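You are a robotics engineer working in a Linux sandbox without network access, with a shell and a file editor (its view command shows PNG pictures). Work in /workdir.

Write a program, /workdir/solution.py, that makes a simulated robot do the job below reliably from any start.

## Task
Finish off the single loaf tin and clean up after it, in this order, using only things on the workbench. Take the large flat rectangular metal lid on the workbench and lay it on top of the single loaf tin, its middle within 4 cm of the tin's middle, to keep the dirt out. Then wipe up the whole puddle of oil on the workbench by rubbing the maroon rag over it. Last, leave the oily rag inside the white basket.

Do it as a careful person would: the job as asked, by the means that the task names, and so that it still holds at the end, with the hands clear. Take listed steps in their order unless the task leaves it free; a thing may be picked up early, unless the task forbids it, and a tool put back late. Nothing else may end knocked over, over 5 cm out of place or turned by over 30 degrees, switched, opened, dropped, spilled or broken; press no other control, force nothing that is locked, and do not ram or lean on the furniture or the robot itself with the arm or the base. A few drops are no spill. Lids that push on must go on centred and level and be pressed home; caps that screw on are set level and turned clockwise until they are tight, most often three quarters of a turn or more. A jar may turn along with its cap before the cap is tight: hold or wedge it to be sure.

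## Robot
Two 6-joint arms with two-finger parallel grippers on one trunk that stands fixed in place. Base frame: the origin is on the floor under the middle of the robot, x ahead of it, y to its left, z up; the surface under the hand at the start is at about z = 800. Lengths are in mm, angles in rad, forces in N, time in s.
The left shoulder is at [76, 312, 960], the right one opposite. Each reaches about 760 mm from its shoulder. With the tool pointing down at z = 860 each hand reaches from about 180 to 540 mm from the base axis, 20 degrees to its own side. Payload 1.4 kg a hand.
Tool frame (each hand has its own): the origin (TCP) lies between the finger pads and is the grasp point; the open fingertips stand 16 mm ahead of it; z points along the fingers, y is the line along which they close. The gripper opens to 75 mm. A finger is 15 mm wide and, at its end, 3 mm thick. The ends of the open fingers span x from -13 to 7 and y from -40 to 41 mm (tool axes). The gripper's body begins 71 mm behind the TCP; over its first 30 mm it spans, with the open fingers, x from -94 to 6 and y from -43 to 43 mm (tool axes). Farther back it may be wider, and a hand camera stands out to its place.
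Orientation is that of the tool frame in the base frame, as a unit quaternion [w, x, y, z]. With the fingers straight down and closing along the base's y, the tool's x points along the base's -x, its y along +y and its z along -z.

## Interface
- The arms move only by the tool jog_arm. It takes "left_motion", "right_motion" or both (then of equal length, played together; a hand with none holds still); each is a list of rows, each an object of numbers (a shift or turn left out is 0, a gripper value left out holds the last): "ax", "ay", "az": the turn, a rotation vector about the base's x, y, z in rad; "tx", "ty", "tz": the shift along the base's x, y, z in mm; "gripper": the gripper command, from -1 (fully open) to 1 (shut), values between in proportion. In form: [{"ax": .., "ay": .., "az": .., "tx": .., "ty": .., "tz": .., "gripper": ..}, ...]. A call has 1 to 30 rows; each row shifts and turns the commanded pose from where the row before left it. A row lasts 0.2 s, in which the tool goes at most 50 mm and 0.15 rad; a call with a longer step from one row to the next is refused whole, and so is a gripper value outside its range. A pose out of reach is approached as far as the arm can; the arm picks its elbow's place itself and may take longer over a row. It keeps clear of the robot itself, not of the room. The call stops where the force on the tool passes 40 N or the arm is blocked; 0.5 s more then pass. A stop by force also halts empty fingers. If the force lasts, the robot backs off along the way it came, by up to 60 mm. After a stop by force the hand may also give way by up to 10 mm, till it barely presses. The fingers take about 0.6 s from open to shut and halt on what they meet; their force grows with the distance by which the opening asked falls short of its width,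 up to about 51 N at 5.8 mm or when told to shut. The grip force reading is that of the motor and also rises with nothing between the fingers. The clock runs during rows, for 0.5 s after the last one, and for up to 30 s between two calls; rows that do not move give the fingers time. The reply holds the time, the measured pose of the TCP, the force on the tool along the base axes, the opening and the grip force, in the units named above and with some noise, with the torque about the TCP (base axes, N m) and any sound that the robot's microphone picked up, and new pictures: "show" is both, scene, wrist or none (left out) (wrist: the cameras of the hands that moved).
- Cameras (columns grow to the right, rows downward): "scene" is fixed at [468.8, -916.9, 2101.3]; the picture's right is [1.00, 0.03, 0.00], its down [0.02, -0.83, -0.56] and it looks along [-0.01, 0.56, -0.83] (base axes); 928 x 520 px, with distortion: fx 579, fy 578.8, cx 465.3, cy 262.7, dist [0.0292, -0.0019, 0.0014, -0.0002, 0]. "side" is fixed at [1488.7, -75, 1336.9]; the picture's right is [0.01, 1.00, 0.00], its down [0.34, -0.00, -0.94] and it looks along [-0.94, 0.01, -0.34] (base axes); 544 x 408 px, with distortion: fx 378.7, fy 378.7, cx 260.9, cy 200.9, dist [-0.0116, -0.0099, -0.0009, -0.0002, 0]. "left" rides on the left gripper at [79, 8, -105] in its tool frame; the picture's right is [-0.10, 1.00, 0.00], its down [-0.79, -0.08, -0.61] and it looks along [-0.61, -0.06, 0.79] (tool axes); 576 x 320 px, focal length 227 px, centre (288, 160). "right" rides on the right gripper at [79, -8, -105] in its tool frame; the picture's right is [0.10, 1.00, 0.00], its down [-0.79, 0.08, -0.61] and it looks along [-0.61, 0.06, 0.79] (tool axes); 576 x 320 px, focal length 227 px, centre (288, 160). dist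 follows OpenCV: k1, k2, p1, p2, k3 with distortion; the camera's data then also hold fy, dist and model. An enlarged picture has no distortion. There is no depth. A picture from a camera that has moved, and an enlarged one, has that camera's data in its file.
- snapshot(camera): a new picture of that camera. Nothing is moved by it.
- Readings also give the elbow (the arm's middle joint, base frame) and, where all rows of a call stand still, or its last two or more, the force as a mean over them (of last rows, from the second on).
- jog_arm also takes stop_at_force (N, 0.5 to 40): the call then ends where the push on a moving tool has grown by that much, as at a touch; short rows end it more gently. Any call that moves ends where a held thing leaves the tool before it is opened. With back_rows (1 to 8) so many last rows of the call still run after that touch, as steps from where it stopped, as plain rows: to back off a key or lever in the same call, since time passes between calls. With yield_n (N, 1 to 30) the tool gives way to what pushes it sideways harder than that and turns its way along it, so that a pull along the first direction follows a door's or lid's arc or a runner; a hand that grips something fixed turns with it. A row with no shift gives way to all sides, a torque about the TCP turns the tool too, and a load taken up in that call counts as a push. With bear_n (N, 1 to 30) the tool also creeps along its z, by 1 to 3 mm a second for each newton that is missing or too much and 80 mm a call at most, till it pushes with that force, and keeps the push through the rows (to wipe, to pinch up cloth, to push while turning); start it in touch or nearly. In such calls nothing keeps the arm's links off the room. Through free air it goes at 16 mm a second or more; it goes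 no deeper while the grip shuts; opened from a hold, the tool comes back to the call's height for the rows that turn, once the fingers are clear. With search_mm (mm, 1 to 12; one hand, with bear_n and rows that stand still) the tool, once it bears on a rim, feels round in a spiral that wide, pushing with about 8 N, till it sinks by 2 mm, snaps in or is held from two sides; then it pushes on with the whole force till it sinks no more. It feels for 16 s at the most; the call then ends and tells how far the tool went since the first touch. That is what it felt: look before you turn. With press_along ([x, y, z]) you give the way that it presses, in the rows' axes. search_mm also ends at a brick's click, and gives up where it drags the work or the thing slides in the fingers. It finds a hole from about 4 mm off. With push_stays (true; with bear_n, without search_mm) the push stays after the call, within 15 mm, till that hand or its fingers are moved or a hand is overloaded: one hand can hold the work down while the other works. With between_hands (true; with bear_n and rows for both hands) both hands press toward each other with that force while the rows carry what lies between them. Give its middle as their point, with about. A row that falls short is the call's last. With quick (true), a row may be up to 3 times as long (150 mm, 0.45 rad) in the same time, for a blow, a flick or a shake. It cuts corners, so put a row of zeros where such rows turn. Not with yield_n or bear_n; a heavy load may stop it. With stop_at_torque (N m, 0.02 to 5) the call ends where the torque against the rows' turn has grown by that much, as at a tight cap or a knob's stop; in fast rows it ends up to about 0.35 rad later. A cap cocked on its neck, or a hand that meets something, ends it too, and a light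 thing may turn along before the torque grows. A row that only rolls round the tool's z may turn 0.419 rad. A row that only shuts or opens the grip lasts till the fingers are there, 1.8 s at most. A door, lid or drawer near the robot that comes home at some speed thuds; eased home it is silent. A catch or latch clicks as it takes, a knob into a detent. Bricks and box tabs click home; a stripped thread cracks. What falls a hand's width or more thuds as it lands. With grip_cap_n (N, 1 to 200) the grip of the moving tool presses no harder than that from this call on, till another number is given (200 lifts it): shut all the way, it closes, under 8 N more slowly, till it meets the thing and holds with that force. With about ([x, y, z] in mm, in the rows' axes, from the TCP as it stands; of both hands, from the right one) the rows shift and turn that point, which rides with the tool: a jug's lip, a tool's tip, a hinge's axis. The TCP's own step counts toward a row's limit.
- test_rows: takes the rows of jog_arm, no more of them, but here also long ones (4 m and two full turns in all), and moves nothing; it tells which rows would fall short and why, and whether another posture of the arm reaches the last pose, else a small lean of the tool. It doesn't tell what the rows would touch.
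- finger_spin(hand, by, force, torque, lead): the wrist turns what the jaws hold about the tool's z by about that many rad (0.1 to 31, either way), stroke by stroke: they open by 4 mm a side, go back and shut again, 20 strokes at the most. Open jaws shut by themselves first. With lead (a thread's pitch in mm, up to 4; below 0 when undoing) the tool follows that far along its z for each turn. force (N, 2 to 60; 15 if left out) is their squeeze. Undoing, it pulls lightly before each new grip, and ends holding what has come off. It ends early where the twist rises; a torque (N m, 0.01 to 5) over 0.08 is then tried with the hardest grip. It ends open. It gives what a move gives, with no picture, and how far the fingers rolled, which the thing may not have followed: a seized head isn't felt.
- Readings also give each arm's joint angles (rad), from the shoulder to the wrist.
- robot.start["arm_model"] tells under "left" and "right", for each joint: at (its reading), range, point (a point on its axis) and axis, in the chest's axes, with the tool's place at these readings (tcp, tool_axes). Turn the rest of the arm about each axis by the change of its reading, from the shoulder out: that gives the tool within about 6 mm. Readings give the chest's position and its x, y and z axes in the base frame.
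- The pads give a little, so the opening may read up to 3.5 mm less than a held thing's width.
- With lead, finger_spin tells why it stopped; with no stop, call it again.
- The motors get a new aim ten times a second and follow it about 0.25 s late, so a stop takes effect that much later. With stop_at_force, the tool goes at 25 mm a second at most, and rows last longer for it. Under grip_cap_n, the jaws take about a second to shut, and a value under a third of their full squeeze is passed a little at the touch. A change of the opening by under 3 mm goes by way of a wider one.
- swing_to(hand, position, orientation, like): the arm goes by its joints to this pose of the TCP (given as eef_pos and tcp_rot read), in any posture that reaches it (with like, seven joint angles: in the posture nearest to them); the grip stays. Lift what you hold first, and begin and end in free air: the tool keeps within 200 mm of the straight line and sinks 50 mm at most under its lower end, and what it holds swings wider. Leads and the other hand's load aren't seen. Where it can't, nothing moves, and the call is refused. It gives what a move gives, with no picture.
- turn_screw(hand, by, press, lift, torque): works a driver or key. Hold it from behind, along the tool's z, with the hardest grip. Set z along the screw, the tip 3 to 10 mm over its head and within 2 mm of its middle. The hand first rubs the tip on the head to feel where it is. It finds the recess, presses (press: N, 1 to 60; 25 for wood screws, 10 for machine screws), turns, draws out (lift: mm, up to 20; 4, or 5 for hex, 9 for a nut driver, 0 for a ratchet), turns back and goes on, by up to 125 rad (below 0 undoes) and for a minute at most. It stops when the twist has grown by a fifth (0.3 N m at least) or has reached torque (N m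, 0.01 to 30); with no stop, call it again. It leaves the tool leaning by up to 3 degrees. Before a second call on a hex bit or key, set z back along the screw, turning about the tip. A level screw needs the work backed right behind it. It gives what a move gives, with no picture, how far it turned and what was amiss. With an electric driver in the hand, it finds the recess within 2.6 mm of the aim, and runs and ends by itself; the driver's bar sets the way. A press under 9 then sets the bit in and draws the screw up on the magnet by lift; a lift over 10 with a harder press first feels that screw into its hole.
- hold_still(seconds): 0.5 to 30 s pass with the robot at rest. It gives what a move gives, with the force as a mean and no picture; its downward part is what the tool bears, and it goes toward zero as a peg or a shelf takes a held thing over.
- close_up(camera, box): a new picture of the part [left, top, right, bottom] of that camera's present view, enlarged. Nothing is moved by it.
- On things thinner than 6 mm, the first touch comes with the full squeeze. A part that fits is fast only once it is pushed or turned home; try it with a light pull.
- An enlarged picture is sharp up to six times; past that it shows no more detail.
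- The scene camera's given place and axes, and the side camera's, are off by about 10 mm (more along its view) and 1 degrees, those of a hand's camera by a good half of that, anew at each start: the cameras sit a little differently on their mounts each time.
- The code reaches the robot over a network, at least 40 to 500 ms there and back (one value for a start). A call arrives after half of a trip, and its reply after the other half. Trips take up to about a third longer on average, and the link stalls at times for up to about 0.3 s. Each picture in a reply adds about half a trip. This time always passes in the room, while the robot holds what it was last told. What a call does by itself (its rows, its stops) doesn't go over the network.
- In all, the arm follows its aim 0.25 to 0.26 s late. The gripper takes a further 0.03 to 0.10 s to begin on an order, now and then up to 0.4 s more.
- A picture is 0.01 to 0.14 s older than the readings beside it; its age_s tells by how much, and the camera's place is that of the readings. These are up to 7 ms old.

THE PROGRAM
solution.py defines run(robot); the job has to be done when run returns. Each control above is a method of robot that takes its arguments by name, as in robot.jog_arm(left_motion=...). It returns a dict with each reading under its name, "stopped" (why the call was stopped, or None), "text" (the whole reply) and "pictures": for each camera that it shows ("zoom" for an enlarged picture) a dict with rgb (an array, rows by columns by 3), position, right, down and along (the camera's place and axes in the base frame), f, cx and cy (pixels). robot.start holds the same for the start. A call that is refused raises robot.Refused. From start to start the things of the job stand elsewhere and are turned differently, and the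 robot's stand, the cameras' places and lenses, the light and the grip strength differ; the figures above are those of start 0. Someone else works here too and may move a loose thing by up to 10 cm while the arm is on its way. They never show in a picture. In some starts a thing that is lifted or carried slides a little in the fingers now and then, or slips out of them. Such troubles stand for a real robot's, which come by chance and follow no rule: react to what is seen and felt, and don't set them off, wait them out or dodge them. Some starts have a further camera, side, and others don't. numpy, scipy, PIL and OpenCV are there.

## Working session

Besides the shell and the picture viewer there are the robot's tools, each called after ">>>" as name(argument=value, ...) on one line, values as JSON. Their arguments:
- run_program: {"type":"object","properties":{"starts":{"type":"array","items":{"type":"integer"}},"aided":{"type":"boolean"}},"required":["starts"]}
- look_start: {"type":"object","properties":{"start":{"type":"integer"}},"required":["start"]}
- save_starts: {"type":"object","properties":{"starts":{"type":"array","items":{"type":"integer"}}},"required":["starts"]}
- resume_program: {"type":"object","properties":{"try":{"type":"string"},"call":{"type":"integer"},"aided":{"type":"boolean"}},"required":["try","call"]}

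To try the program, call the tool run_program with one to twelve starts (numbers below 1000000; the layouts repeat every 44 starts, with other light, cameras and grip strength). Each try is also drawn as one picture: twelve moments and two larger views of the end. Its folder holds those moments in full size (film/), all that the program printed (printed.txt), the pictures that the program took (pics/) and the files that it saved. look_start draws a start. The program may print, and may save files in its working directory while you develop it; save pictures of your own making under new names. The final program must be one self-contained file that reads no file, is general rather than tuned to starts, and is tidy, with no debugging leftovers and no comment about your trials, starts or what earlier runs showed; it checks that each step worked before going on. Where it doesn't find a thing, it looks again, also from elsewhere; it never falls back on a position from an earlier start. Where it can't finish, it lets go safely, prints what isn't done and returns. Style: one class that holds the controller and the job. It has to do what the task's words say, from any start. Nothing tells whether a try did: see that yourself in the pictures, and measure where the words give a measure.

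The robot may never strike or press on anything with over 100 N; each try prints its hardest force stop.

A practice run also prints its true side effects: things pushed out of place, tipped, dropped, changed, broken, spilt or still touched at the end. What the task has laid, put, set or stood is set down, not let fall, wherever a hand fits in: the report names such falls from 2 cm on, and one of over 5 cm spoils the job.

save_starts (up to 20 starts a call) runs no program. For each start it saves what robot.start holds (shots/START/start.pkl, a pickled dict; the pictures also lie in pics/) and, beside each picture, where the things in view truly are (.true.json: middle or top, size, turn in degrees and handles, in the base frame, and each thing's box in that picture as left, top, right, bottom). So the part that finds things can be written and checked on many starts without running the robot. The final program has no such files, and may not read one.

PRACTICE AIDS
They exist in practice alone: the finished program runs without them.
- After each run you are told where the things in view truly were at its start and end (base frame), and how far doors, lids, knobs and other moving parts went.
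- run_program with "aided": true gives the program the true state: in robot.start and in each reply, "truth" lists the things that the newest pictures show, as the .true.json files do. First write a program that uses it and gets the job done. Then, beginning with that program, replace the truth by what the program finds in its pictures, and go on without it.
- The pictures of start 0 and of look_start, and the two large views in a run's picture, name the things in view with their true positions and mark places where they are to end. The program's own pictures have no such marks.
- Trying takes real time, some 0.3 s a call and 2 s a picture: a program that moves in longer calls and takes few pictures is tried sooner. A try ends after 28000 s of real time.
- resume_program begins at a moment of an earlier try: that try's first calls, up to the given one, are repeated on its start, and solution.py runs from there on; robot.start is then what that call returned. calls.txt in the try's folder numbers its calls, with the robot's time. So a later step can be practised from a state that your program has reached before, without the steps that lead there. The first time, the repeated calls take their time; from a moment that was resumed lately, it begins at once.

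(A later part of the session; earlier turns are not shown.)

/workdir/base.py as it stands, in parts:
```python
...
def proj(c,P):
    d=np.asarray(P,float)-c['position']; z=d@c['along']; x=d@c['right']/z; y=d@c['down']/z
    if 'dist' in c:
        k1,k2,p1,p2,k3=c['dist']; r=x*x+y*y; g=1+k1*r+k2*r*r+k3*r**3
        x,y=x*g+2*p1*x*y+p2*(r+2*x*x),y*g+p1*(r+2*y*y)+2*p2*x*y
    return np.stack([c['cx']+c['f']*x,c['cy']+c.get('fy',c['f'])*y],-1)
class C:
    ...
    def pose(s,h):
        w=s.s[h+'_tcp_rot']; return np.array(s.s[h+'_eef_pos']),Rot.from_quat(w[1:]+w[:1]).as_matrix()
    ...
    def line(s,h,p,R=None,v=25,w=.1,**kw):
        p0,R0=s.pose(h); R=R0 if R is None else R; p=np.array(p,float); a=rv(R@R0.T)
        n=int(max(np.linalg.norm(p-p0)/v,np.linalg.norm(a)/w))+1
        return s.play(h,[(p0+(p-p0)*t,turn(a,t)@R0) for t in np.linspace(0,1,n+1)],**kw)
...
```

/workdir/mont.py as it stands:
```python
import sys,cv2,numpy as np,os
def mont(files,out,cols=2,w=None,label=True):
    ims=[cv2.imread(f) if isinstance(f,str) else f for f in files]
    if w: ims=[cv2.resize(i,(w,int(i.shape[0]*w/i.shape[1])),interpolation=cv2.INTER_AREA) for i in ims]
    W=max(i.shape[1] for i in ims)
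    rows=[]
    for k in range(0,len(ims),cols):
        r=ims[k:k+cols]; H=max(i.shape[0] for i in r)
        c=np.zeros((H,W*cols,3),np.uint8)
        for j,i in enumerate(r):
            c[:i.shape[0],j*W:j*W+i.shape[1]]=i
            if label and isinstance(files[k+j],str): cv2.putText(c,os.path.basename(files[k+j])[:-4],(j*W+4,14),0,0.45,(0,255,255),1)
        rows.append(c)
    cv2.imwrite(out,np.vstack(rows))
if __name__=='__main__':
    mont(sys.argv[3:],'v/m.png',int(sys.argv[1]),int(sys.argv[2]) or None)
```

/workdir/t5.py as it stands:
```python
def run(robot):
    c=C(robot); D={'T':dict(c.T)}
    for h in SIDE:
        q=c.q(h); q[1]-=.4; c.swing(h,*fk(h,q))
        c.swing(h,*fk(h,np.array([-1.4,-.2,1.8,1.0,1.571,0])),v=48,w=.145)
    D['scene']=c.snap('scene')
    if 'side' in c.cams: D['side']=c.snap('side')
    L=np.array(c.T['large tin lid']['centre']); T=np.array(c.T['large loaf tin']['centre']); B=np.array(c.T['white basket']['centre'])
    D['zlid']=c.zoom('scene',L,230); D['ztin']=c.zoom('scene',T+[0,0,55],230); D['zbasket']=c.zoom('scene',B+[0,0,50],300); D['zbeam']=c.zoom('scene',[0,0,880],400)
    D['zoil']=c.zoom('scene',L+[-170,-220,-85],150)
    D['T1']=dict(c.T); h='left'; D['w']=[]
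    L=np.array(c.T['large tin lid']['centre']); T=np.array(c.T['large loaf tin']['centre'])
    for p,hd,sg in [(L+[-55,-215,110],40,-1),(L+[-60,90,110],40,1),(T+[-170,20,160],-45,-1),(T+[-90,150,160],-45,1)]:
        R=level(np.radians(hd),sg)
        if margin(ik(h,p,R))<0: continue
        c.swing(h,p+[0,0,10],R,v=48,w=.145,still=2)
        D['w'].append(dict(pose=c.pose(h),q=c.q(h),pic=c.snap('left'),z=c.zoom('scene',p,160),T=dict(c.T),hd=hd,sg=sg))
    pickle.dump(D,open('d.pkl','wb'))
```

View /workdir/v/m.png

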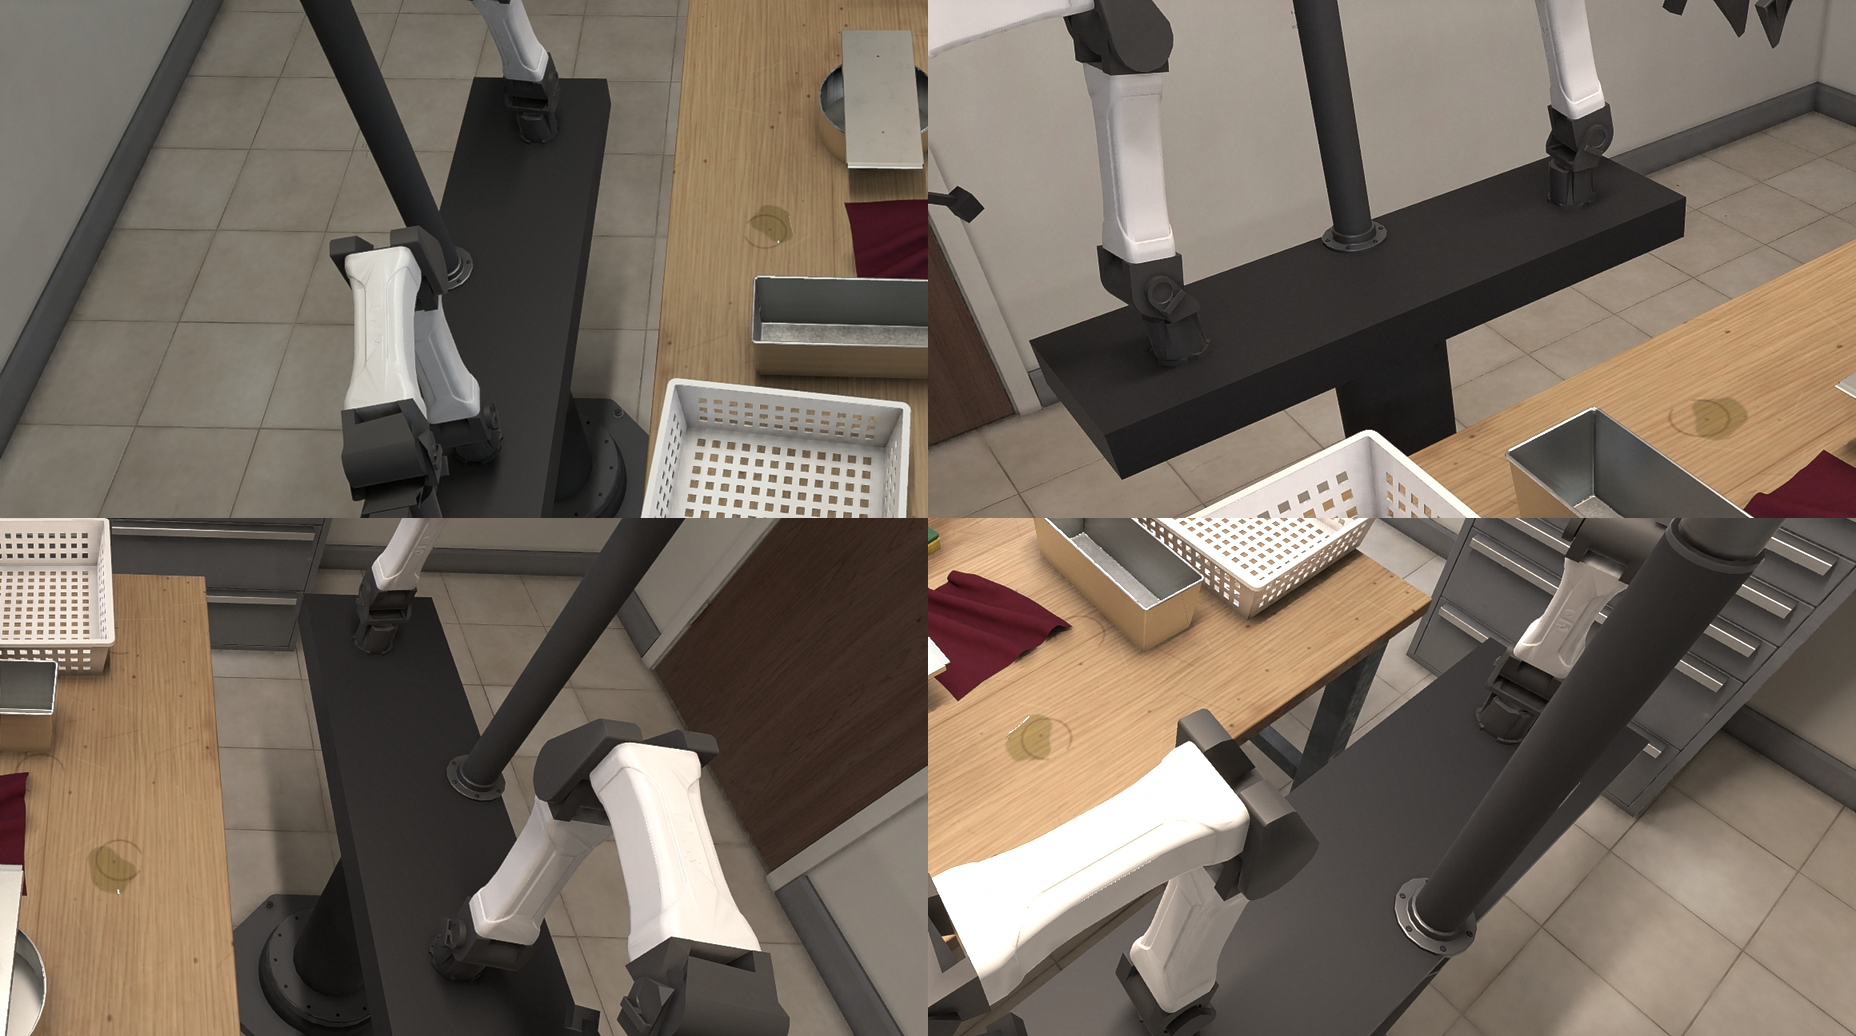

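View /workdir/v/m2.png

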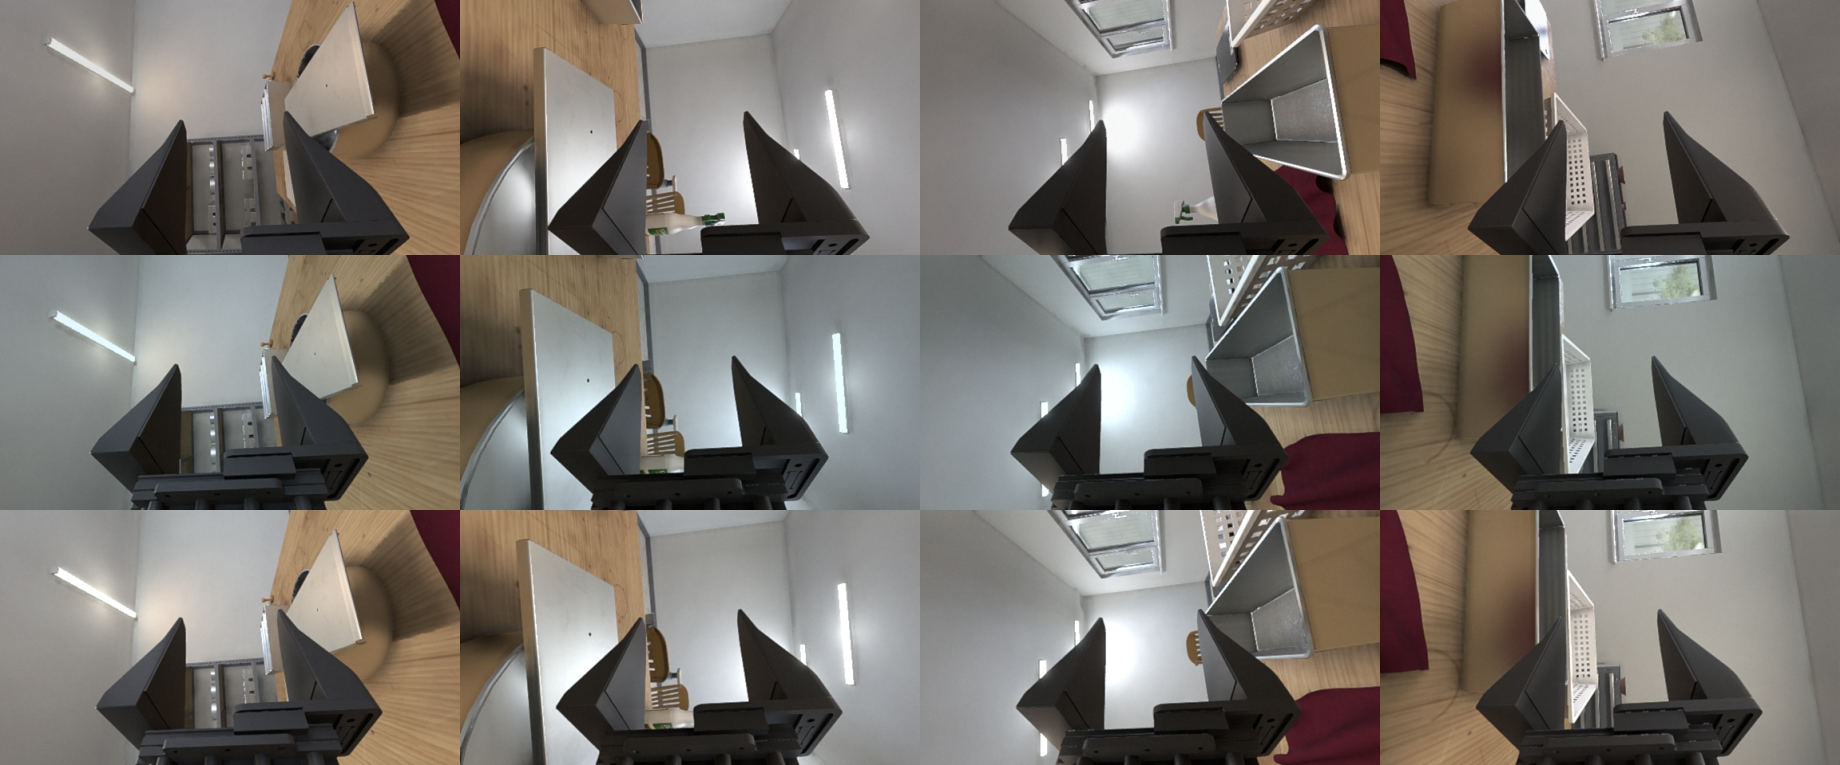

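```bash
cd /workdir; mkdir -p src; cat > src/a_geom.py <<'E'
"""Lay the lid on the loaf tin, wipe up the oil with the rag, and leave the rag in the basket."""
import cv2
import numpy as np
from scipy.spatial.transform import Rotation

X, Y, UP = np.eye(3)

# Sizes of the things, in mm. A thing's own x runs along its length.
BENCH = 800.0
LID = (336.0, 128.0, 10.0)
LID_TAB = 12.0
TIN = (318.0, 120.0, 110.0)
BASKET = (360.0, 340.0, 100.0)
ROUND_TIN = (105.0, 80.0)

# The robot: the beam that carries the arms, and the arms' links and joint ranges.
BEAM = np.array([[-100.0, -420.0, 833.0], [160.0, 420.0, 893.0]])
SIDE = {"left": 1, "right": -1}
UPPER_ARM, FOREARM, FOREARM_BEND, WRIST, HAND, HAND_OFFSET = 264.0, 252.2, 0.24, 74.0, 166.3, 44.1
LIMITS = np.array([[-2.58, 3.02], [-1.536, 2.059], [0.3, 3.054], [-1.536, 1.536], [0.035, 3.107], [-2.059, 2.059]])


# ---------------------------------------------------------------- geometry

def unit(v):
    return v / np.maximum(np.linalg.norm(v, axis=-1, keepdims=True), 1e-9)


def turn(vector):
    return Rotation.from_rotvec(vector).as_matrix()


def turn_vector(rot):
    return Rotation.from_matrix(rot).as_rotvec()


def heading(v):
    return np.arctan2(v[1], v[0])


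def arm_base(hand):
    return np.array([60.0, 300.0 * SIDE[hand], 960.0])


def arm_points(hand, q):
    """Shoulder, elbow, the two wrist joints and the TCP, and the tool's axes, at joint angles q."""
    out, across, _ = turn(-SIDE[hand] * q[0] * UP).T

    def along(angle):
        return np.sin(angle) * out + np.cos(angle) * UP

    pitch, yaw = q[1:4].sum(), SIDE[hand] * (q[4] - np.pi / 2)
    z = np.cos(yaw) * along(pitch) + np.sin(yaw) * across
    x = turn(-SIDE[hand] * q[5] * z) @ along(pitch + np.pi / 2)
    links = [arm_base(hand) + 20 * out, UPPER_ARM * along(q[1]), FOREARM * along(q[1] + q[2] - FOREARM_BEND),
             WRIST * along(pitch), HAND * z + HAND_OFFSET * x]
    return np.cumsum(links, axis=0), np.column_stack([x, np.cross(z, x), z])


def tool_pose(hand, q):
    points, rot = arm_points(hand, np.asarray(q, float))
    return points[-1], rot


def joints_for(hand, pos, rot):
    """Joint angles for a tool pose; beyond reach the elbow's angle comes out below its range."""
    wrist = pos - HAND * rot[:, 2] - HAND_OFFSET * rot[:, 0] - arm_base(hand)
    swing = heading(wrist)
    out, across = np.array([[np.cos(swing), np.sin(swing), 0], [-np.sin(swing), np.cos(swing), 0]])
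    z = rot[:, 2]
    pitch = np.arctan2(z @ out, z[2]) % (2 * np.pi)
    yaw = np.arcsin(np.clip(z @ across, -1, 1))
    far, high = wrist @ out - 20 - WRIST * np.sin(pitch), wrist[2] - WRIST * np.cos(pitch)
    cosine = (far ** 2 + high ** 2 - UPPER_ARM ** 2 - FOREARM ** 2) / (2 * UPPER_ARM * FOREARM)
    bend = np.arccos(max(cosine, -1)) if cosine < 1 else 1 - cosine
    shoulder = np.arctan2(far, high) - np.arctan2(FOREARM * np.sin(bend), UPPER_ARM + FOREARM * np.cos(bend))
    elbow = bend + FOREARM_BEND
    unrolled = np.cos(pitch) * out - np.sin(pitch) * UP
    roll = np.arctan2(-unrolled @ rot[:, 1], unrolled @ rot[:, 0])
    side = SIDE[hand]
    return np.array([-side * swing, shoulder, elbow, pitch - shoulder - elbow, np.pi / 2 + side * yaw, -side * roll])


def leeway(hand, pos, rot):
    """How far the nearest joint is from its end at this pose, in rad; negative if out of reach."""
    q = joints_for(hand, pos, rot)
    return min((q - LIMITS[:, 0]).min(), (LIMITS[:, 1] - q).min())


E
cat > src/b_cam.py <<'E'
# ---------------------------------------------------------------- cameras

def camera_axes(pic):
    return np.array([pic["right"], pic["down"], pic["along"]])


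def corrected(pic, fix):
    """The picture with its camera shifted by fix[:3] and turned by fix[3:]."""
    right, down, along = camera_axes(pic) @ turn(fix[3:]).T
    return dict(pic, position=pic["position"] + fix[:3], right=right, down=down, along=along)


def project(pic, points):
    seen = (np.asarray(points, float) - pic["position"]) @ camera_axes(pic).T
    x, y = np.moveaxis(np.clip(seen[..., :2] / np.maximum(seen[..., 2:], 1), -2.5, 2.5), -1, 0)
    k1, k2, p1, p2, k3 = pic.get("dist", np.zeros(5))
    r = np.minimum(x * x + y * y, 2)
    gain = 1 + r * (k1 + r * (k2 + r * k3))
    x, y = x * gain + 2 * p1 * x * y + p2 * (r + 2 * x * x), y * gain + p1 * (r + 2 * y * y) + 2 * p2 * x * y
    return np.stack([pic["cx"] + pic["f"] * x, pic["cy"] + pic.get("fy", pic["f"]) * y], -1)


def sample(image, pixels):
    return cv2.remap(image, pixels.astype(np.float32), None, cv2.INTER_LINEAR, borderMode=cv2.BORDER_REPLICATE)


def in_view(pic, pixels):
    """Which pixels lie in the picture and are not behind an arm."""
    rows, columns = pic["rgb"].shape[:2]
    inside = ((pixels > 1) & (pixels < (columns - 2, rows - 2))).all(-1)
    return inside & (sample(pic["hidden"], pixels) == 0) if "hidden" in pic else inside


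def top_view(pic, middle, span, step):
    """The level plane through middle seen from above: its colours, its points and which of them are seen."""
    offsets = np.arange(-span, span + 1, step)
    points = middle + offsets[None, :, None] * X + offsets[:, None, None] * Y
    pixels = project(pic, points)
    blur = 0.35 * step * pic["f"] / np.linalg.norm(middle - pic["position"])
    image = cv2.GaussianBlur(pic["rgb"].astype(np.float32), (0, 0), max(blur, 0.3))
    return sample(image, pixels), points, in_view(pic, pixels)


def tint(rgb):
    """Log ratios red to green and green to blue, which shade leaves alone."""
    return -np.diff(np.log(rgb + 8.0), axis=-1)


def greyness(rgb, wood):
    """1 for metal, white and black, 0 for wood and cloth; wood is the bench's tint."""
    return np.clip((wood.sum() - tint(rgb).sum(-1) - 0.1) / 0.12, 0, 1)


def edge_pieces(corners, length=28):
    """The sides of a polygon that runs anticlockwise seen from outside, cut into short pieces."""
    pieces = []
    for a, b in zip(corners, np.roll(corners, -1, axis=0)):
        cuts = a + np.linspace(0.04, 0.96, max(2, round(np.linalg.norm(b - a) / length)) + 1)[:, None] * (b - a)
        pieces += zip(cuts, cuts[1:])
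    return np.array(pieces)


def rectangle(length, width, z=0.0):
    return np.array([[-1, -1, 0], [1, -1, 0], [1, 1, 0], [-1, 1, 0]]) * [length / 2, width / 2, 0] + z * UP


def edges_near(pic, ends, reach, wood):
    """Beside each projected piece: its outward normal, and offsets and weights of edges that are grey inside."""
    along = unit(ends[:, 1] - ends[:, 0])
    normal = np.stack([-along[:, 1], along[:, 0]], -1)
    offsets = np.arange(-reach - 3, reach + 4)
    image = cv2.GaussianBlur(pic["rgb"].astype(np.float32), (0, 0), 0.8)
    lines = [(ends[:, 0] * (1 - t) + ends[:, 1] * t)[:, None] + offsets[:, None] * normal[:, None]
             for t in np.linspace(0.1, 0.9, 7)]
    profile = np.mean([sample(image, line) for line in lines], axis=0)
    grey = greyness(profile, wood)
    level = np.log(profile.mean(-1) + 25)
    contrast = np.hypot(np.gradient(level, axis=1), 1.5 * np.gradient(tint(profile + 17).sum(-1), axis=1))
    before, here, after = contrast[:, 2:-4], contrast[:, 3:-3], contrast[:, 4:-2]
    peak = (here > before) & (here >= after) & in_view(pic, lines[3])[:, 3:-3]
    weight = peak * here ** 2 / (here ** 2 + 0.03 ** 2) * (0.1 + 0.9 * grey[:, 1:-5]) * (1 - 0.4 * grey[:, 6:])
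    offset = offsets[3:-3] + np.clip(0.5 * (after - before) / np.maximum(2 * here - before - after, 1e-9), -1, 1)
    best = np.argsort(-weight, axis=1)[:, :10]
    return normal, np.take_along_axis(offset, best, 1), np.take_along_axis(weight, best, 1)


def fit_edges(views, spread, wood):
    """Fit a model's free numbers, expected to be 0 give or take spread, to the edges in some pictures.

    views holds pairs of a picture and a function that draws the model's edge pieces in it.
    Returns the numbers, their uncertainty, and for each view the share of seen pieces that lie on an edge.
    """
    spread = np.asarray(spread, float)
    count = len(spread)
    state = np.zeros(count)
    for wide in (True, False):
        slopes, offsets, weights, seen = [], [], [], []
        for pic, draw in views:
            ends = draw(state * spread)
            moves = np.stack([(draw((state + 0.01 * e) * spread) - ends).mean(1) * 100 for e in np.eye(count)], -1)
            reach = int(np.clip(2.5 * np.median(np.linalg.norm(moves, axis=(1, 2))), 8, 110)) if wide else 8
            normal, offset, weight = edges_near(pic, ends, reach, wood)
            slopes.append(np.einsum("ni,nik->nk", normal, moves))
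            offsets.append(offset + (slopes[-1] @ state)[:, None])
            weights.append(weight)
            seen.append(in_view(pic, ends).all(1))
        slope, offset, weight = map(np.concatenate, (slopes, offsets, weights))

        def agreement(states, width):
            return weight * np.exp(-0.5 * ((offset - (states @ slope.T)[..., None]) / width) ** 2)

        def ranked(states, width):
            return states[np.argsort(0.25 * (states ** 2).sum(1) - agreement(states, width).max(2).sum(1))]

        states = state[None]
        if wide:
            guesses = np.random.default_rng(0).normal(size=(1500, count))
            states = np.vstack([states, ranked(guesses, 5)[:60]])
        for width in (8, 6, 4, 3, 2, 1.5, 1.2) if wide else (2, 1.5, 1.2, 1, 1):
            match = agreement(states, width)
            trust = match.max(2) / (0.15 + match.max(2)) / width ** 2
            target = (match ** 2 * offset).sum(2) / ((match ** 2).sum(2) + 1e-12)
            stiffness = (slope.T * trust[:, None]) @ slope + np.eye(count)
            states = np.linalg.solve(stiffness, ((trust * target) @ slope)[..., None])[..., 0]
        state = ranked(states, 1.2)[0]
    found = np.split(agreement(state[None], 1.5)[0].max(1) > 0.25, np.cumsum([len(s) for s in seen])[:-1])
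    shares = [(f & s).sum() / max(s.sum(), 0.4 * len(s)) for f, s in zip(found, seen)]
    return state * spread, np.sqrt(np.diag(np.linalg.inv(stiffness[0]))) * spread, shares


def box_outline(pic, low, high, length):
    """Edge pieces along the silhouette of a box that is square to the base's axes."""
    corners = np.array([[x, y, z] for x in (low[0], high[0]) for y in (low[1], high[1]) for z in (low[2], high[2])])
    seen = (corners - pic["position"]) @ camera_axes(pic).T
    hull = cv2.convexHull((seen[:, :2] / seen[:, 2:]).astype(np.float32), clockwise=True, returnPoints=False)
    return edge_pieces(corners[hull[:, 0]], length)


def placed(points, pose):
    return points @ pose[1].T + pose[0]


def nudged(pose, change):
    return pose[0] + change[:3], turn(change[3:6]) @ pose[1]


E
cat > dev.py <<'E'
import glob,pickle,json,numpy as np,cv2
for f in sorted(glob.glob('/workdir/src/[a-c]_*.py')): exec(open(f).read())
from mont import mont
np.set_printoptions(precision=1,suppress=True,linewidth=200)
def tpose(T,name):
    t=T[name]; c=np.array(t['centre'],float); c[2]=t['foot_top_z'][1]
    return c,turn(np.radians(t['yaw']+(0 if 'basket' in name else 90))*UP)
def draw(pic,sets,crop=None):
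    im=pic['rgb'][...,::-1].copy()
    for e in sets:
        for a,b in e:
            m=a*.3+b*.7; a=a*.7+b*.3
            cv2.line(im,tuple((a*16).astype(int).tolist()),tuple((m*16).astype(int).tolist()),(0,255,0),1,cv2.LINE_AA,4)
    return im
def woodof(pic):
    rgb,_,seen=top_view(pic,np.array([600,150,BENCH]),300,6)
    t=tint(rgb)[seen]; t=t[t[:,1]>=np.percentile(t[:,1],50)]
    return np.median(t,0)
def deg(x): return np.r_[x[:3],np.degrees(x[3:6])]
E
cat > x.py <<'E'
from dev import *
ims=[]
for n in (0,1,3,5,7,8):
    D=pickle.load(open(f'runs/010_start{n}/d.pkl','rb')); wood=woodof(D['scene'])
    M={'zlid':placed(edge_pieces(rectangle(*LID[:2])),tpose(D['T'],'large tin lid')),'ztin':placed(edge_pieces(rectangle(*TIN[:2])),tpose(D['T'],'large loaf tin')),'zbasket':placed(edge_pieces(rectangle(*BASKET[:2])),tpose(D['T'],'white basket'))}
    x,sd,sh=fit_edges([(D[k],lambda x,k=k:project(corrected(D[k],x),M[k])) for k in M],[12,12,12,.015,.015,.015],wood)
    print(n,wood*100,deg(x),deg(sd),np.round(sh,2).tolist())
    D['fix']=x; pickle.dump(D,open(f'v/d{n}.pkl','wb'))
    pic=corrected(D['scene'],x); 
    B0=box_outline(pic,*BEAM,50); u=(B0-BEAM[0])/(BEAM[1]-BEAM[0])
    f=lambda y:project(pic,B0+y[:3]*(1-u)+y[3:]*u)
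    y,sd,sh=fit_edges([(pic,f)],[30,30,20,30,30,1],wood); print('   beam',BEAM.ravel()+y,sd,sh)
    if n in (0,5,7): ims+=[draw(D[k],[project(corrected(D[k],x),M[k])])[:,150:780] for k in ('zlid','ztin')]+[cv2.resize(draw(pic,[f(y)]),(630,353))]
mont(ims,'v/m.png',3)
E
time python3 x.py
```

```text
0 [17.4 28.1] [-1.  -1.4  8.1 -0.2  0.4 -0.1] [3.8 1.2 1.6 0.1 0.2 0. ] [1.0, 1.0, 1.0]
   beam [ -65.1 -420.   823.6  167.4  394.6  893. ] [1.1 2.6 6.9 1.6 2.5 1. ] [np.float64(0.7708333333333334)]
1 [22.1 30.2] [ 4.9  7.5 -9.7  0.1  0.8 -1.1] [1.1 0.9 1.3 0.  0.1 0. ] [1.0, 0.93, 1.0]
   beam [ -15.5 -441.9  837.8  133.7  382.3  892.8] [2.2 1.1 4.2 6.1 2.7 1. ] [np.float64(0.9166666666666666)]
3 [21.3 27.3] [ 10.1 -10.    1.1  -0.4   0.3  -0.3] [1.5 1.6 1.4 0.1 0.1 0.1] [1.0, 1.0, 1.0]
   beam [ -79.6 -394.   829.   152.1  433.2  893. ] [ 0.7  2.2 18.8  0.7  1.5  1. ] [np.float64(0.8378378378378378)]
5 [19.1 26.6] [-3.6  8.3  6.  -0.6 -0.4 -0.1] [1.6 1.3 2.  0.1 0.1 0.1] [1.0, 0.83, 1.0]
   beam [ -75.6 -384.5  833.   157.2  398.1  892.9] [ 0.5  2.8 13.5  0.7  5.2  1. ] [np.float64(0.575)]
7 [21.6 29.2] [ 7.4  3.3 -3.1 -0.9  0.6 -0.3] [1.2 0.6 1.6 0.  0.1 0. ] [1.0, 1.0, 1.0]
   beam [-117.  -420.   833.   160.8  375.8  892.9] [ 0.6 30.  20.   0.4  2.6  1. ] [np.float64(0.896551724137931)]
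8 [21.  29.1] [-16.3  -1.8  -7.8   0.7   0.8  -0.1] [1.9 0.9 1.7 0.1 0.1 0. ] [1.0, 1.0, 1.0]
   beam [ -56.4 -388.4  834.9  176.6  443.9  892.9] [1.1 3.  5.2 1.9 1.3 1. ] [np.float64(0.8958333333333334)]
real	0m1.091s
user	0m1.636s
sys	0m0.141s
```

View /workdir/v/m.png

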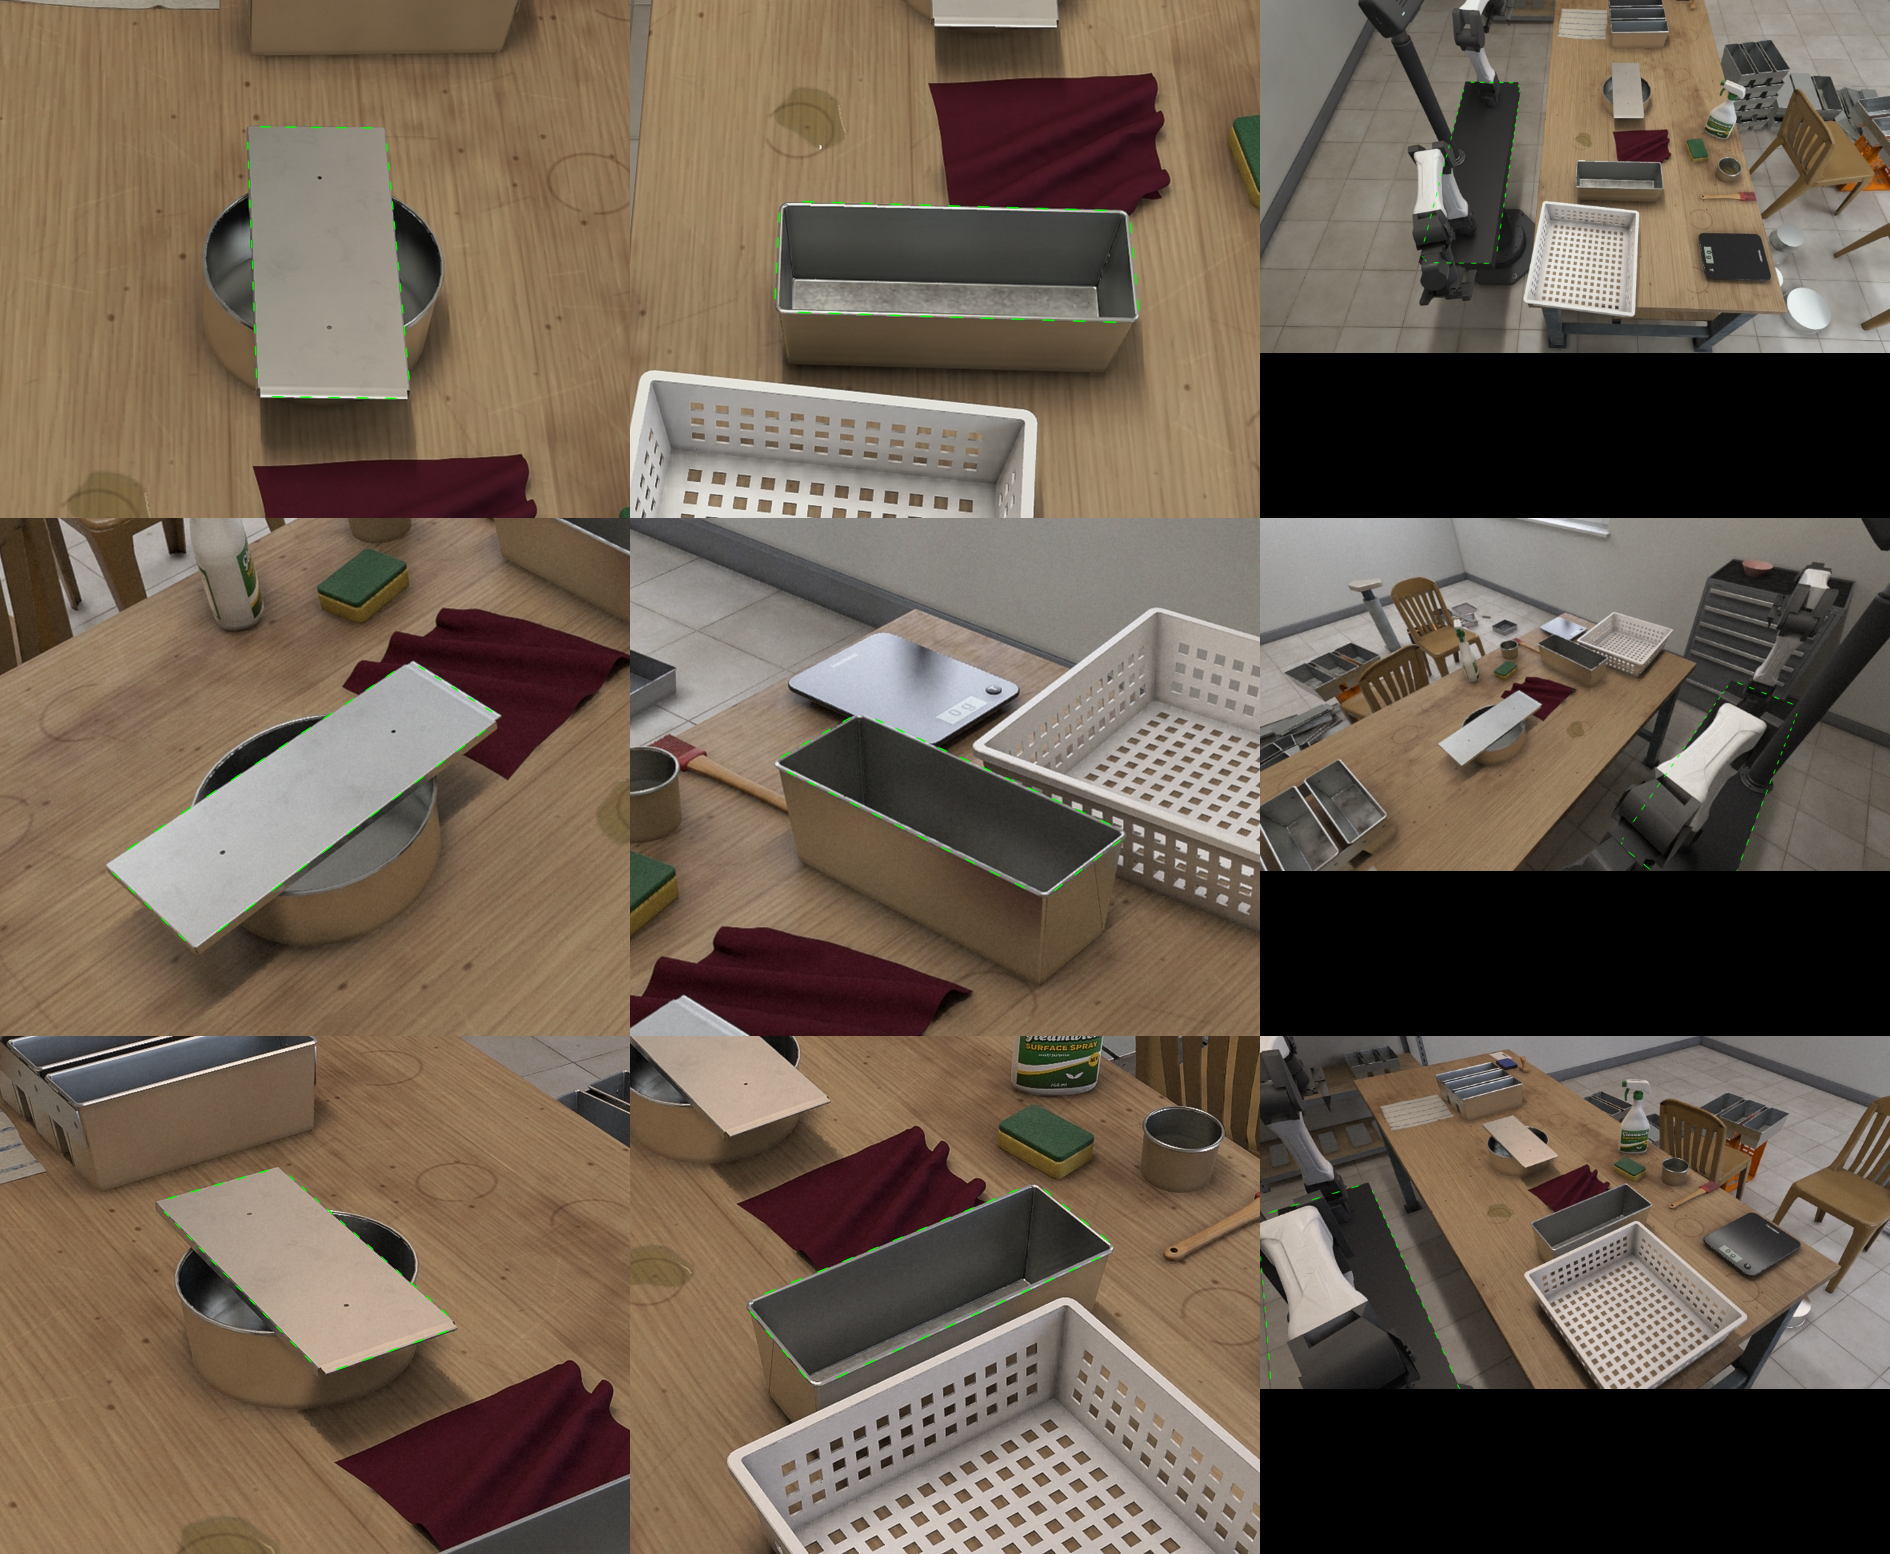

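```bash
cd /workdir; cat > x.py <<'E'
from dev import *
for n in (0,1,3,5,7,8):
    D=pickle.load(open(f'v/d{n}.pkl','rb')); out=[]
    for k in ('zlid','ztin','zbasket','zbeam'):
        z=D[k]; H,W=z['rgb'].shape[:2]; u,v=np.meshgrid(np.arange(W),np.arange(H))
        P=z['position']+1000*(z['along']+((u-z['cx'])/z['f'])[...,None]*z['right']+((v-z['cy'])/z['f'])[...,None]*z['down'])
        a=sample(D['scene']['rgb'].astype(np.float32),project(D['scene'],P)).mean(2); s=z['f']/D['scene']['f']
        b=cv2.GaussianBlur(z['rgb'].astype(np.float32).mean(2),(0,0),s*.6)
        w=np.eye(2,3,dtype=np.float32); cc,w=cv2.findTransformECC(a,b,w,cv2.MOTION_AFFINE)
        out.append((((w@[W/2,H/2,1]-[W/2,H/2])/s).round(2).tolist(),round(float(w[0,0]),4),round(float(w[1,1]),4)))
    print(n,D['scene']['cx'],D['scene']['cy'],D['scene']['dist'][0],out)
E
python3 x.py
```

```text
0 465.3 262.7 0.0292 [([0.24, 0.09], 1.0001, 0.9974), ([0.23, 0.13], 0.9998, 1.0005), ([0.19, 0.07], 0.9999, 0.9988), ([0.14, 0.05], 1.0, 0.9995)]
1 465.3 262.7 0.0292 [([0.21, 0.18], 1.0002, 0.9988), ([0.16, 0.09], 0.9998, 0.9989), ([0.08, -0.04], 1.0, 0.9992), ([0.15, 0.08], 0.9998, 0.9993)]
3 465.3 262.7 0.0292 [([0.25, 0.19], 0.9999, 0.9989), ([0.29, 0.19], 1.0002, 0.9986), ([0.24, 0.18], 1.0, 0.9986), ([0.13, 0.04], 0.9999, 0.9994)]
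5 465.3 262.7 0.0292 [([0.17, 0.17], 0.9997, 0.9988), ([0.23, 0.22], 1.0001, 0.9999), ([0.22, 0.14], 1.0, 0.9995), ([0.11, 0.03], 1.0, 0.9994)]
7 465.3 262.7 0.0292 [([0.27, 0.21], 0.9997, 0.999), ([0.21, 0.14], 0.9999, 0.9991), ([0.15, 0.03], 1.0, 0.999), ([0.16, -0.06], 0.9996, 0.999)]
8 465.3 262.7 0.0292 [([0.19, 0.23], 0.9996, 0.9985), ([0.25, 0.21], 1.0002, 0.9992), ([0.25, 0.17], 0.9999, 0.9992), ([0.18, 0.12], 1.0002, 0.9995)]
```

```bash
cd /workdir; cat > x.py <<'E'
from dev import *
BEAM=np.array([[-80,-430,800],[160,430,860.]])
V=[]
for n in (0,1,3,5,7,8):
    D=pickle.load(open(f'v/d{n}.pkl','rb')); wood=woodof(D['scene'])
    pic=corrected(D['scene'],D['fix']); 
    B0=box_outline(pic,*BEAM,50); u=(B0-BEAM[0])/(BEAM[1]-BEAM[0])
    f=lambda y,pic=pic,B0=B0,u=u:project(pic,B0+y[:3]*(1-u)+y[3:]*u); V.append((pic,f))
    y,sd,sh=fit_edges([(pic,f)],[15,15,20,15,15,.1],wood); print('   beam',BEAM.ravel()+y,sd,sh)
y,sd,sh=fit_edges(V,[15,15,20,15,15,20],wood); print('   beam',BEAM.ravel()+y,sd,np.array(sh))
E
time python3 x.py
```

```text
   beam [ -80.9 -430.3  814.3  164.8  429.   860. ] [0.9 2.2 6.4 1.6 2.3 0.1] [np.float64(0.7916666666666666)]
   beam [ -73.9 -433.1  796.8  164.2  429.1  860. ] [1.5 1.  2.8 3.6 2.3 0.1] [np.float64(0.8958333333333334)]
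   beam [ -78.7 -430.7  795.6  162.3  429.5  860. ] [ 0.7  1.9 18.8  0.6  1.5  0.1] [np.float64(0.8378378378378378)]
   beam [ -81.6 -433.2  805.5  161.4  423.4  860. ] [ 0.5  2.4 13.8  0.7  4.5  0.1] [np.float64(0.5526315789473685)]
   beam [ -91.1 -430.   800.   161.4  428.9  860. ] [ 0.6 15.  20.   0.4  2.   0.1] [np.float64(0.71875)]
   beam [ -77.4 -428.3  800.   164.2  434.1  860. ] [0.9 2.8 5.2 1.9 1.3 0.1] [np.float64(0.8958333333333334)]
   beam [ -79.7 -433.   795.1  161.8  432.4  857.9] [0.4 0.7 0.9 0.3 0.7 0.6] [0.8 0.9 0.8 0.5 0.7 0.9]
real	0m0.711s
user	0m0.837s
sys	0m0.142s
```

```bash
cd /workdir; sed -i 's/^BEAM = .*/BEAM = np.array([[-80.0, -430.0, 800.0], [160.0, 430.0, 860.0]])/' src/a_geom.py; cat > x.py <<'E'
from dev import *
ims=[]
for n in (0,1,3,5,7,8):
    D=pickle.load(open(f'v/d{n}.pkl','rb')); wood=woodof(D['scene'])
    ML=placed(edge_pieces(rectangle(*LID[:2]),15),tpose(D['T'],'large tin lid'));MT=placed(edge_pieces(rectangle(*TIN[:2]),15),tpose(D['T'],'large loaf tin'));MB=placed(edge_pieces(rectangle(*BASKET[:2])),tpose(D['T'],'white basket'))
    for i,w in enumerate(D['w']):
        p,R=w['pose']; M=ML if i<2 else np.vstack([MT,MB]); pic=w['pic']
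        g=cv2.GaussianBlur(pic['rgb'].max(2),(0,0),2); m=cv2.morphologyEx((g<75).astype(np.uint8),cv2.MORPH_OPEN,np.ones((15,15)))
        f=lambda x:project(pic,(M-p-x[:3])@turn(x[3:])+p)
        x,sd,sh=fit_edges([(pic,f)],[8,8,8,.05,.05,.05],wood)
        print(n,i,w['sg'],(w['q']*57.3).round(),deg(x),deg(sd),np.round(sh,2).tolist())
        z=corrected(w['z'],D['fix']); im=z['rgb'][...,::-1].copy()
        for s in (-1,1):
            u=project(z,p+R@[0,37.5*s,16]); cv2.circle(im,tuple(u.astype(int).tolist()),3,(0,255,0),-1)
        u=project(z,p); k=z['f']*70/np.linalg.norm(p-z['position'])
        ims.append(cv2.resize(cv2.getRectSubPix(im,(int(2*k),int(2*k)),tuple(np.clip(u,0,[927,517]))),(210,210)))
mont(ims,'v/m.png',8)
E
time python3 x.py
```

```text
0 0 -1 [ 30.  36. 109. -55. 161.  90.] [-21.5   7.7  11.9  -1.   -1.7   0.9] [1.  1.4 1.6 0.2 0.4 0.3] [0.77]
0 1 1 [ -2.  36. 111. -57. 128. -89.] [-9.6  3.2  4.3  1.6 -2.3  1.9] [3.4 4.  4.2 0.5 0.9 0.7] [0.82]
0 2 -1 [ 40.  21. 128. -58.  85.  89.] [-9.3 -7.4 20.4  0.4 -5.   2.6] [0.6 0.9 0.6 0.3 0.2 0.2] [0.83]
0 3 1 [ 30.  16. 134. -60.  75. -89.] [-2.6 -9.6 19.1  0.9 -5.4  2. ] [1.4 1.  1.  0.1 0.2 0.2] [0.78]
1 0 -1 [ 28.  43.  96. -49. 157.  90.] [-1.2  3.   5.6 -3.4 -2.9 -1.4] [1.1 1.5 1.6 0.2 0.4 0.2] [0.71]
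1 1 1 [ -2.  43.  96. -49. 128. -89.] [-7.6  0.2  7.8 -2.2 -1.8 -1.4] [2.7 4.  4.3 0.6 0.9 0.6] [0.76]
1 2 -1 [ 32.  32. 111. -53.  78.  90.] [-7.2  9.   0.7 -3.5  3.1 -1.9] [0.8 0.8 0.7 0.2 0.2 0.2] [0.79]
1 3 1 [ 24.  28. 116. -53.  69. -90.] [-5.7  3.3  3.2 -2.3  1.9 -2.6] [1.4 1.8 1.4 0.2 0.2 0.2] [0.76]
3 0 -1 [ 25.  33. 114. -58. 155.  90.] [ 2.6  5.8 -2.6  0.2 -0.2  1. ] [1.2 1.5 1.3 0.2 0.4 0.3] [0.65]
3 1 1 [ -8.  36. 111. -57. 122. -90.] [ 3.3  2.2 13.9 -0.8 -2.3 -2. ] [2.2 3.7 4.2 0.5 1.  0.6] [0.74]
3 2 -1 [ 34.  27. 122. -58.  79.  89.] [-2.3  7.1 -3.3 -0.6 -0.3 -0.6] [0.8 0.8 0.6 0.2 0.2 0.2] [0.77]
3 3 1 [ 24.  21. 126. -57.  69. -89.] [-6.1 -8.8 16.5 -0.9 -0.2 -2.4] [1.5 1.5 1.5 0.2 0.2 0.2] [0.81]
5 0 -1 [ 28.  43.  95. -48. 157.  90.] [-5.  -1.6 -3.   1.   0.5 -0.5] [1.1 1.8 1.5 0.2 0.5 0.3] [0.66]
5 1 1 [ -2.  44.  96. -50. 127. -89.] [-4.2  0.1  2.3 -0.2 -0.2 -1.8] [2.9 3.8 4.3 0.5 1.  0.6] [0.72]
5 2 -1 [ 29.  47.  83. -40.  75.  89.] [-5.8  7.4 -4.7  1.  -0.4 -0.4] [0.9 0.9 0.7 0.3 0.2 0.2] [0.77]
5 3 1 [ 22.  47.  87. -44.  68. -89.] [-9.7  3.6  7.4  1.3 -0.2 -1.3] [1.9 1.7 1.3 0.2 0.2 0.2] [0.86]
7 0 -1 [ 30.  36. 108. -54. 160.  91.] [-5.7 14.3  5.9 -2.  -2.4  1.1] [1.1 1.3 1.5 0.2 0.4 0.2] [0.68]
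7 1 1 [ -2.  36. 112. -58. 128. -90.] [ 2.6 -6.8  7.7 -1.8 -1.9  1.2] [2.5 3.9 3.7 0.5 0.9 0.6] [0.74]
7 2 -1 [ 39.  27. 119. -55.  84.  90.] [10.3 10.3  3.7 -3.4  2.8 -0.4] [0.7 0.8 0.7 0.3 0.2 0.2] [0.75]
7 3 1 [ 30.  23. 126. -58.  76. -90.] [-10.  -10.3   1.9  -1.9   0.3  -0.1] [1.6 1.6 1.3 0.2 0.2 0.2] [0.72]
8 0 -1 [ 28.  43.  96. -50. 158.  90.] [-5.1  9.5 -2.2 -0.5 -0.7 -3.6] [1.  1.7 1.6 0.2 0.4 0.3] [0.65]
8 1 1 [ -2.  44.  95. -50. 128. -90.] [ 2.4 -0.4 -1.3 -0.2  1.  -2.4] [2.8 3.4 4.2 0.5 1.  0.6] [0.75]
8 2 -1 [ 28.  48.  81. -40.  74.  89.] [-0.9  8.9 -5.1  1.2 -0.9 -0.1] [0.9 0.9 0.7 0.3 0.2 0.2] [0.74]
8 3 1 [ 22.  48.  85. -43.  68. -89.] [-1.3  5.6  1.5  1.7  0.4 -1.6] [2.2 1.8 1.3 0.2 0.2 0.3] [0.88]
real	0m1.324s
user	0m2.193s
sys	0m0.106s
```

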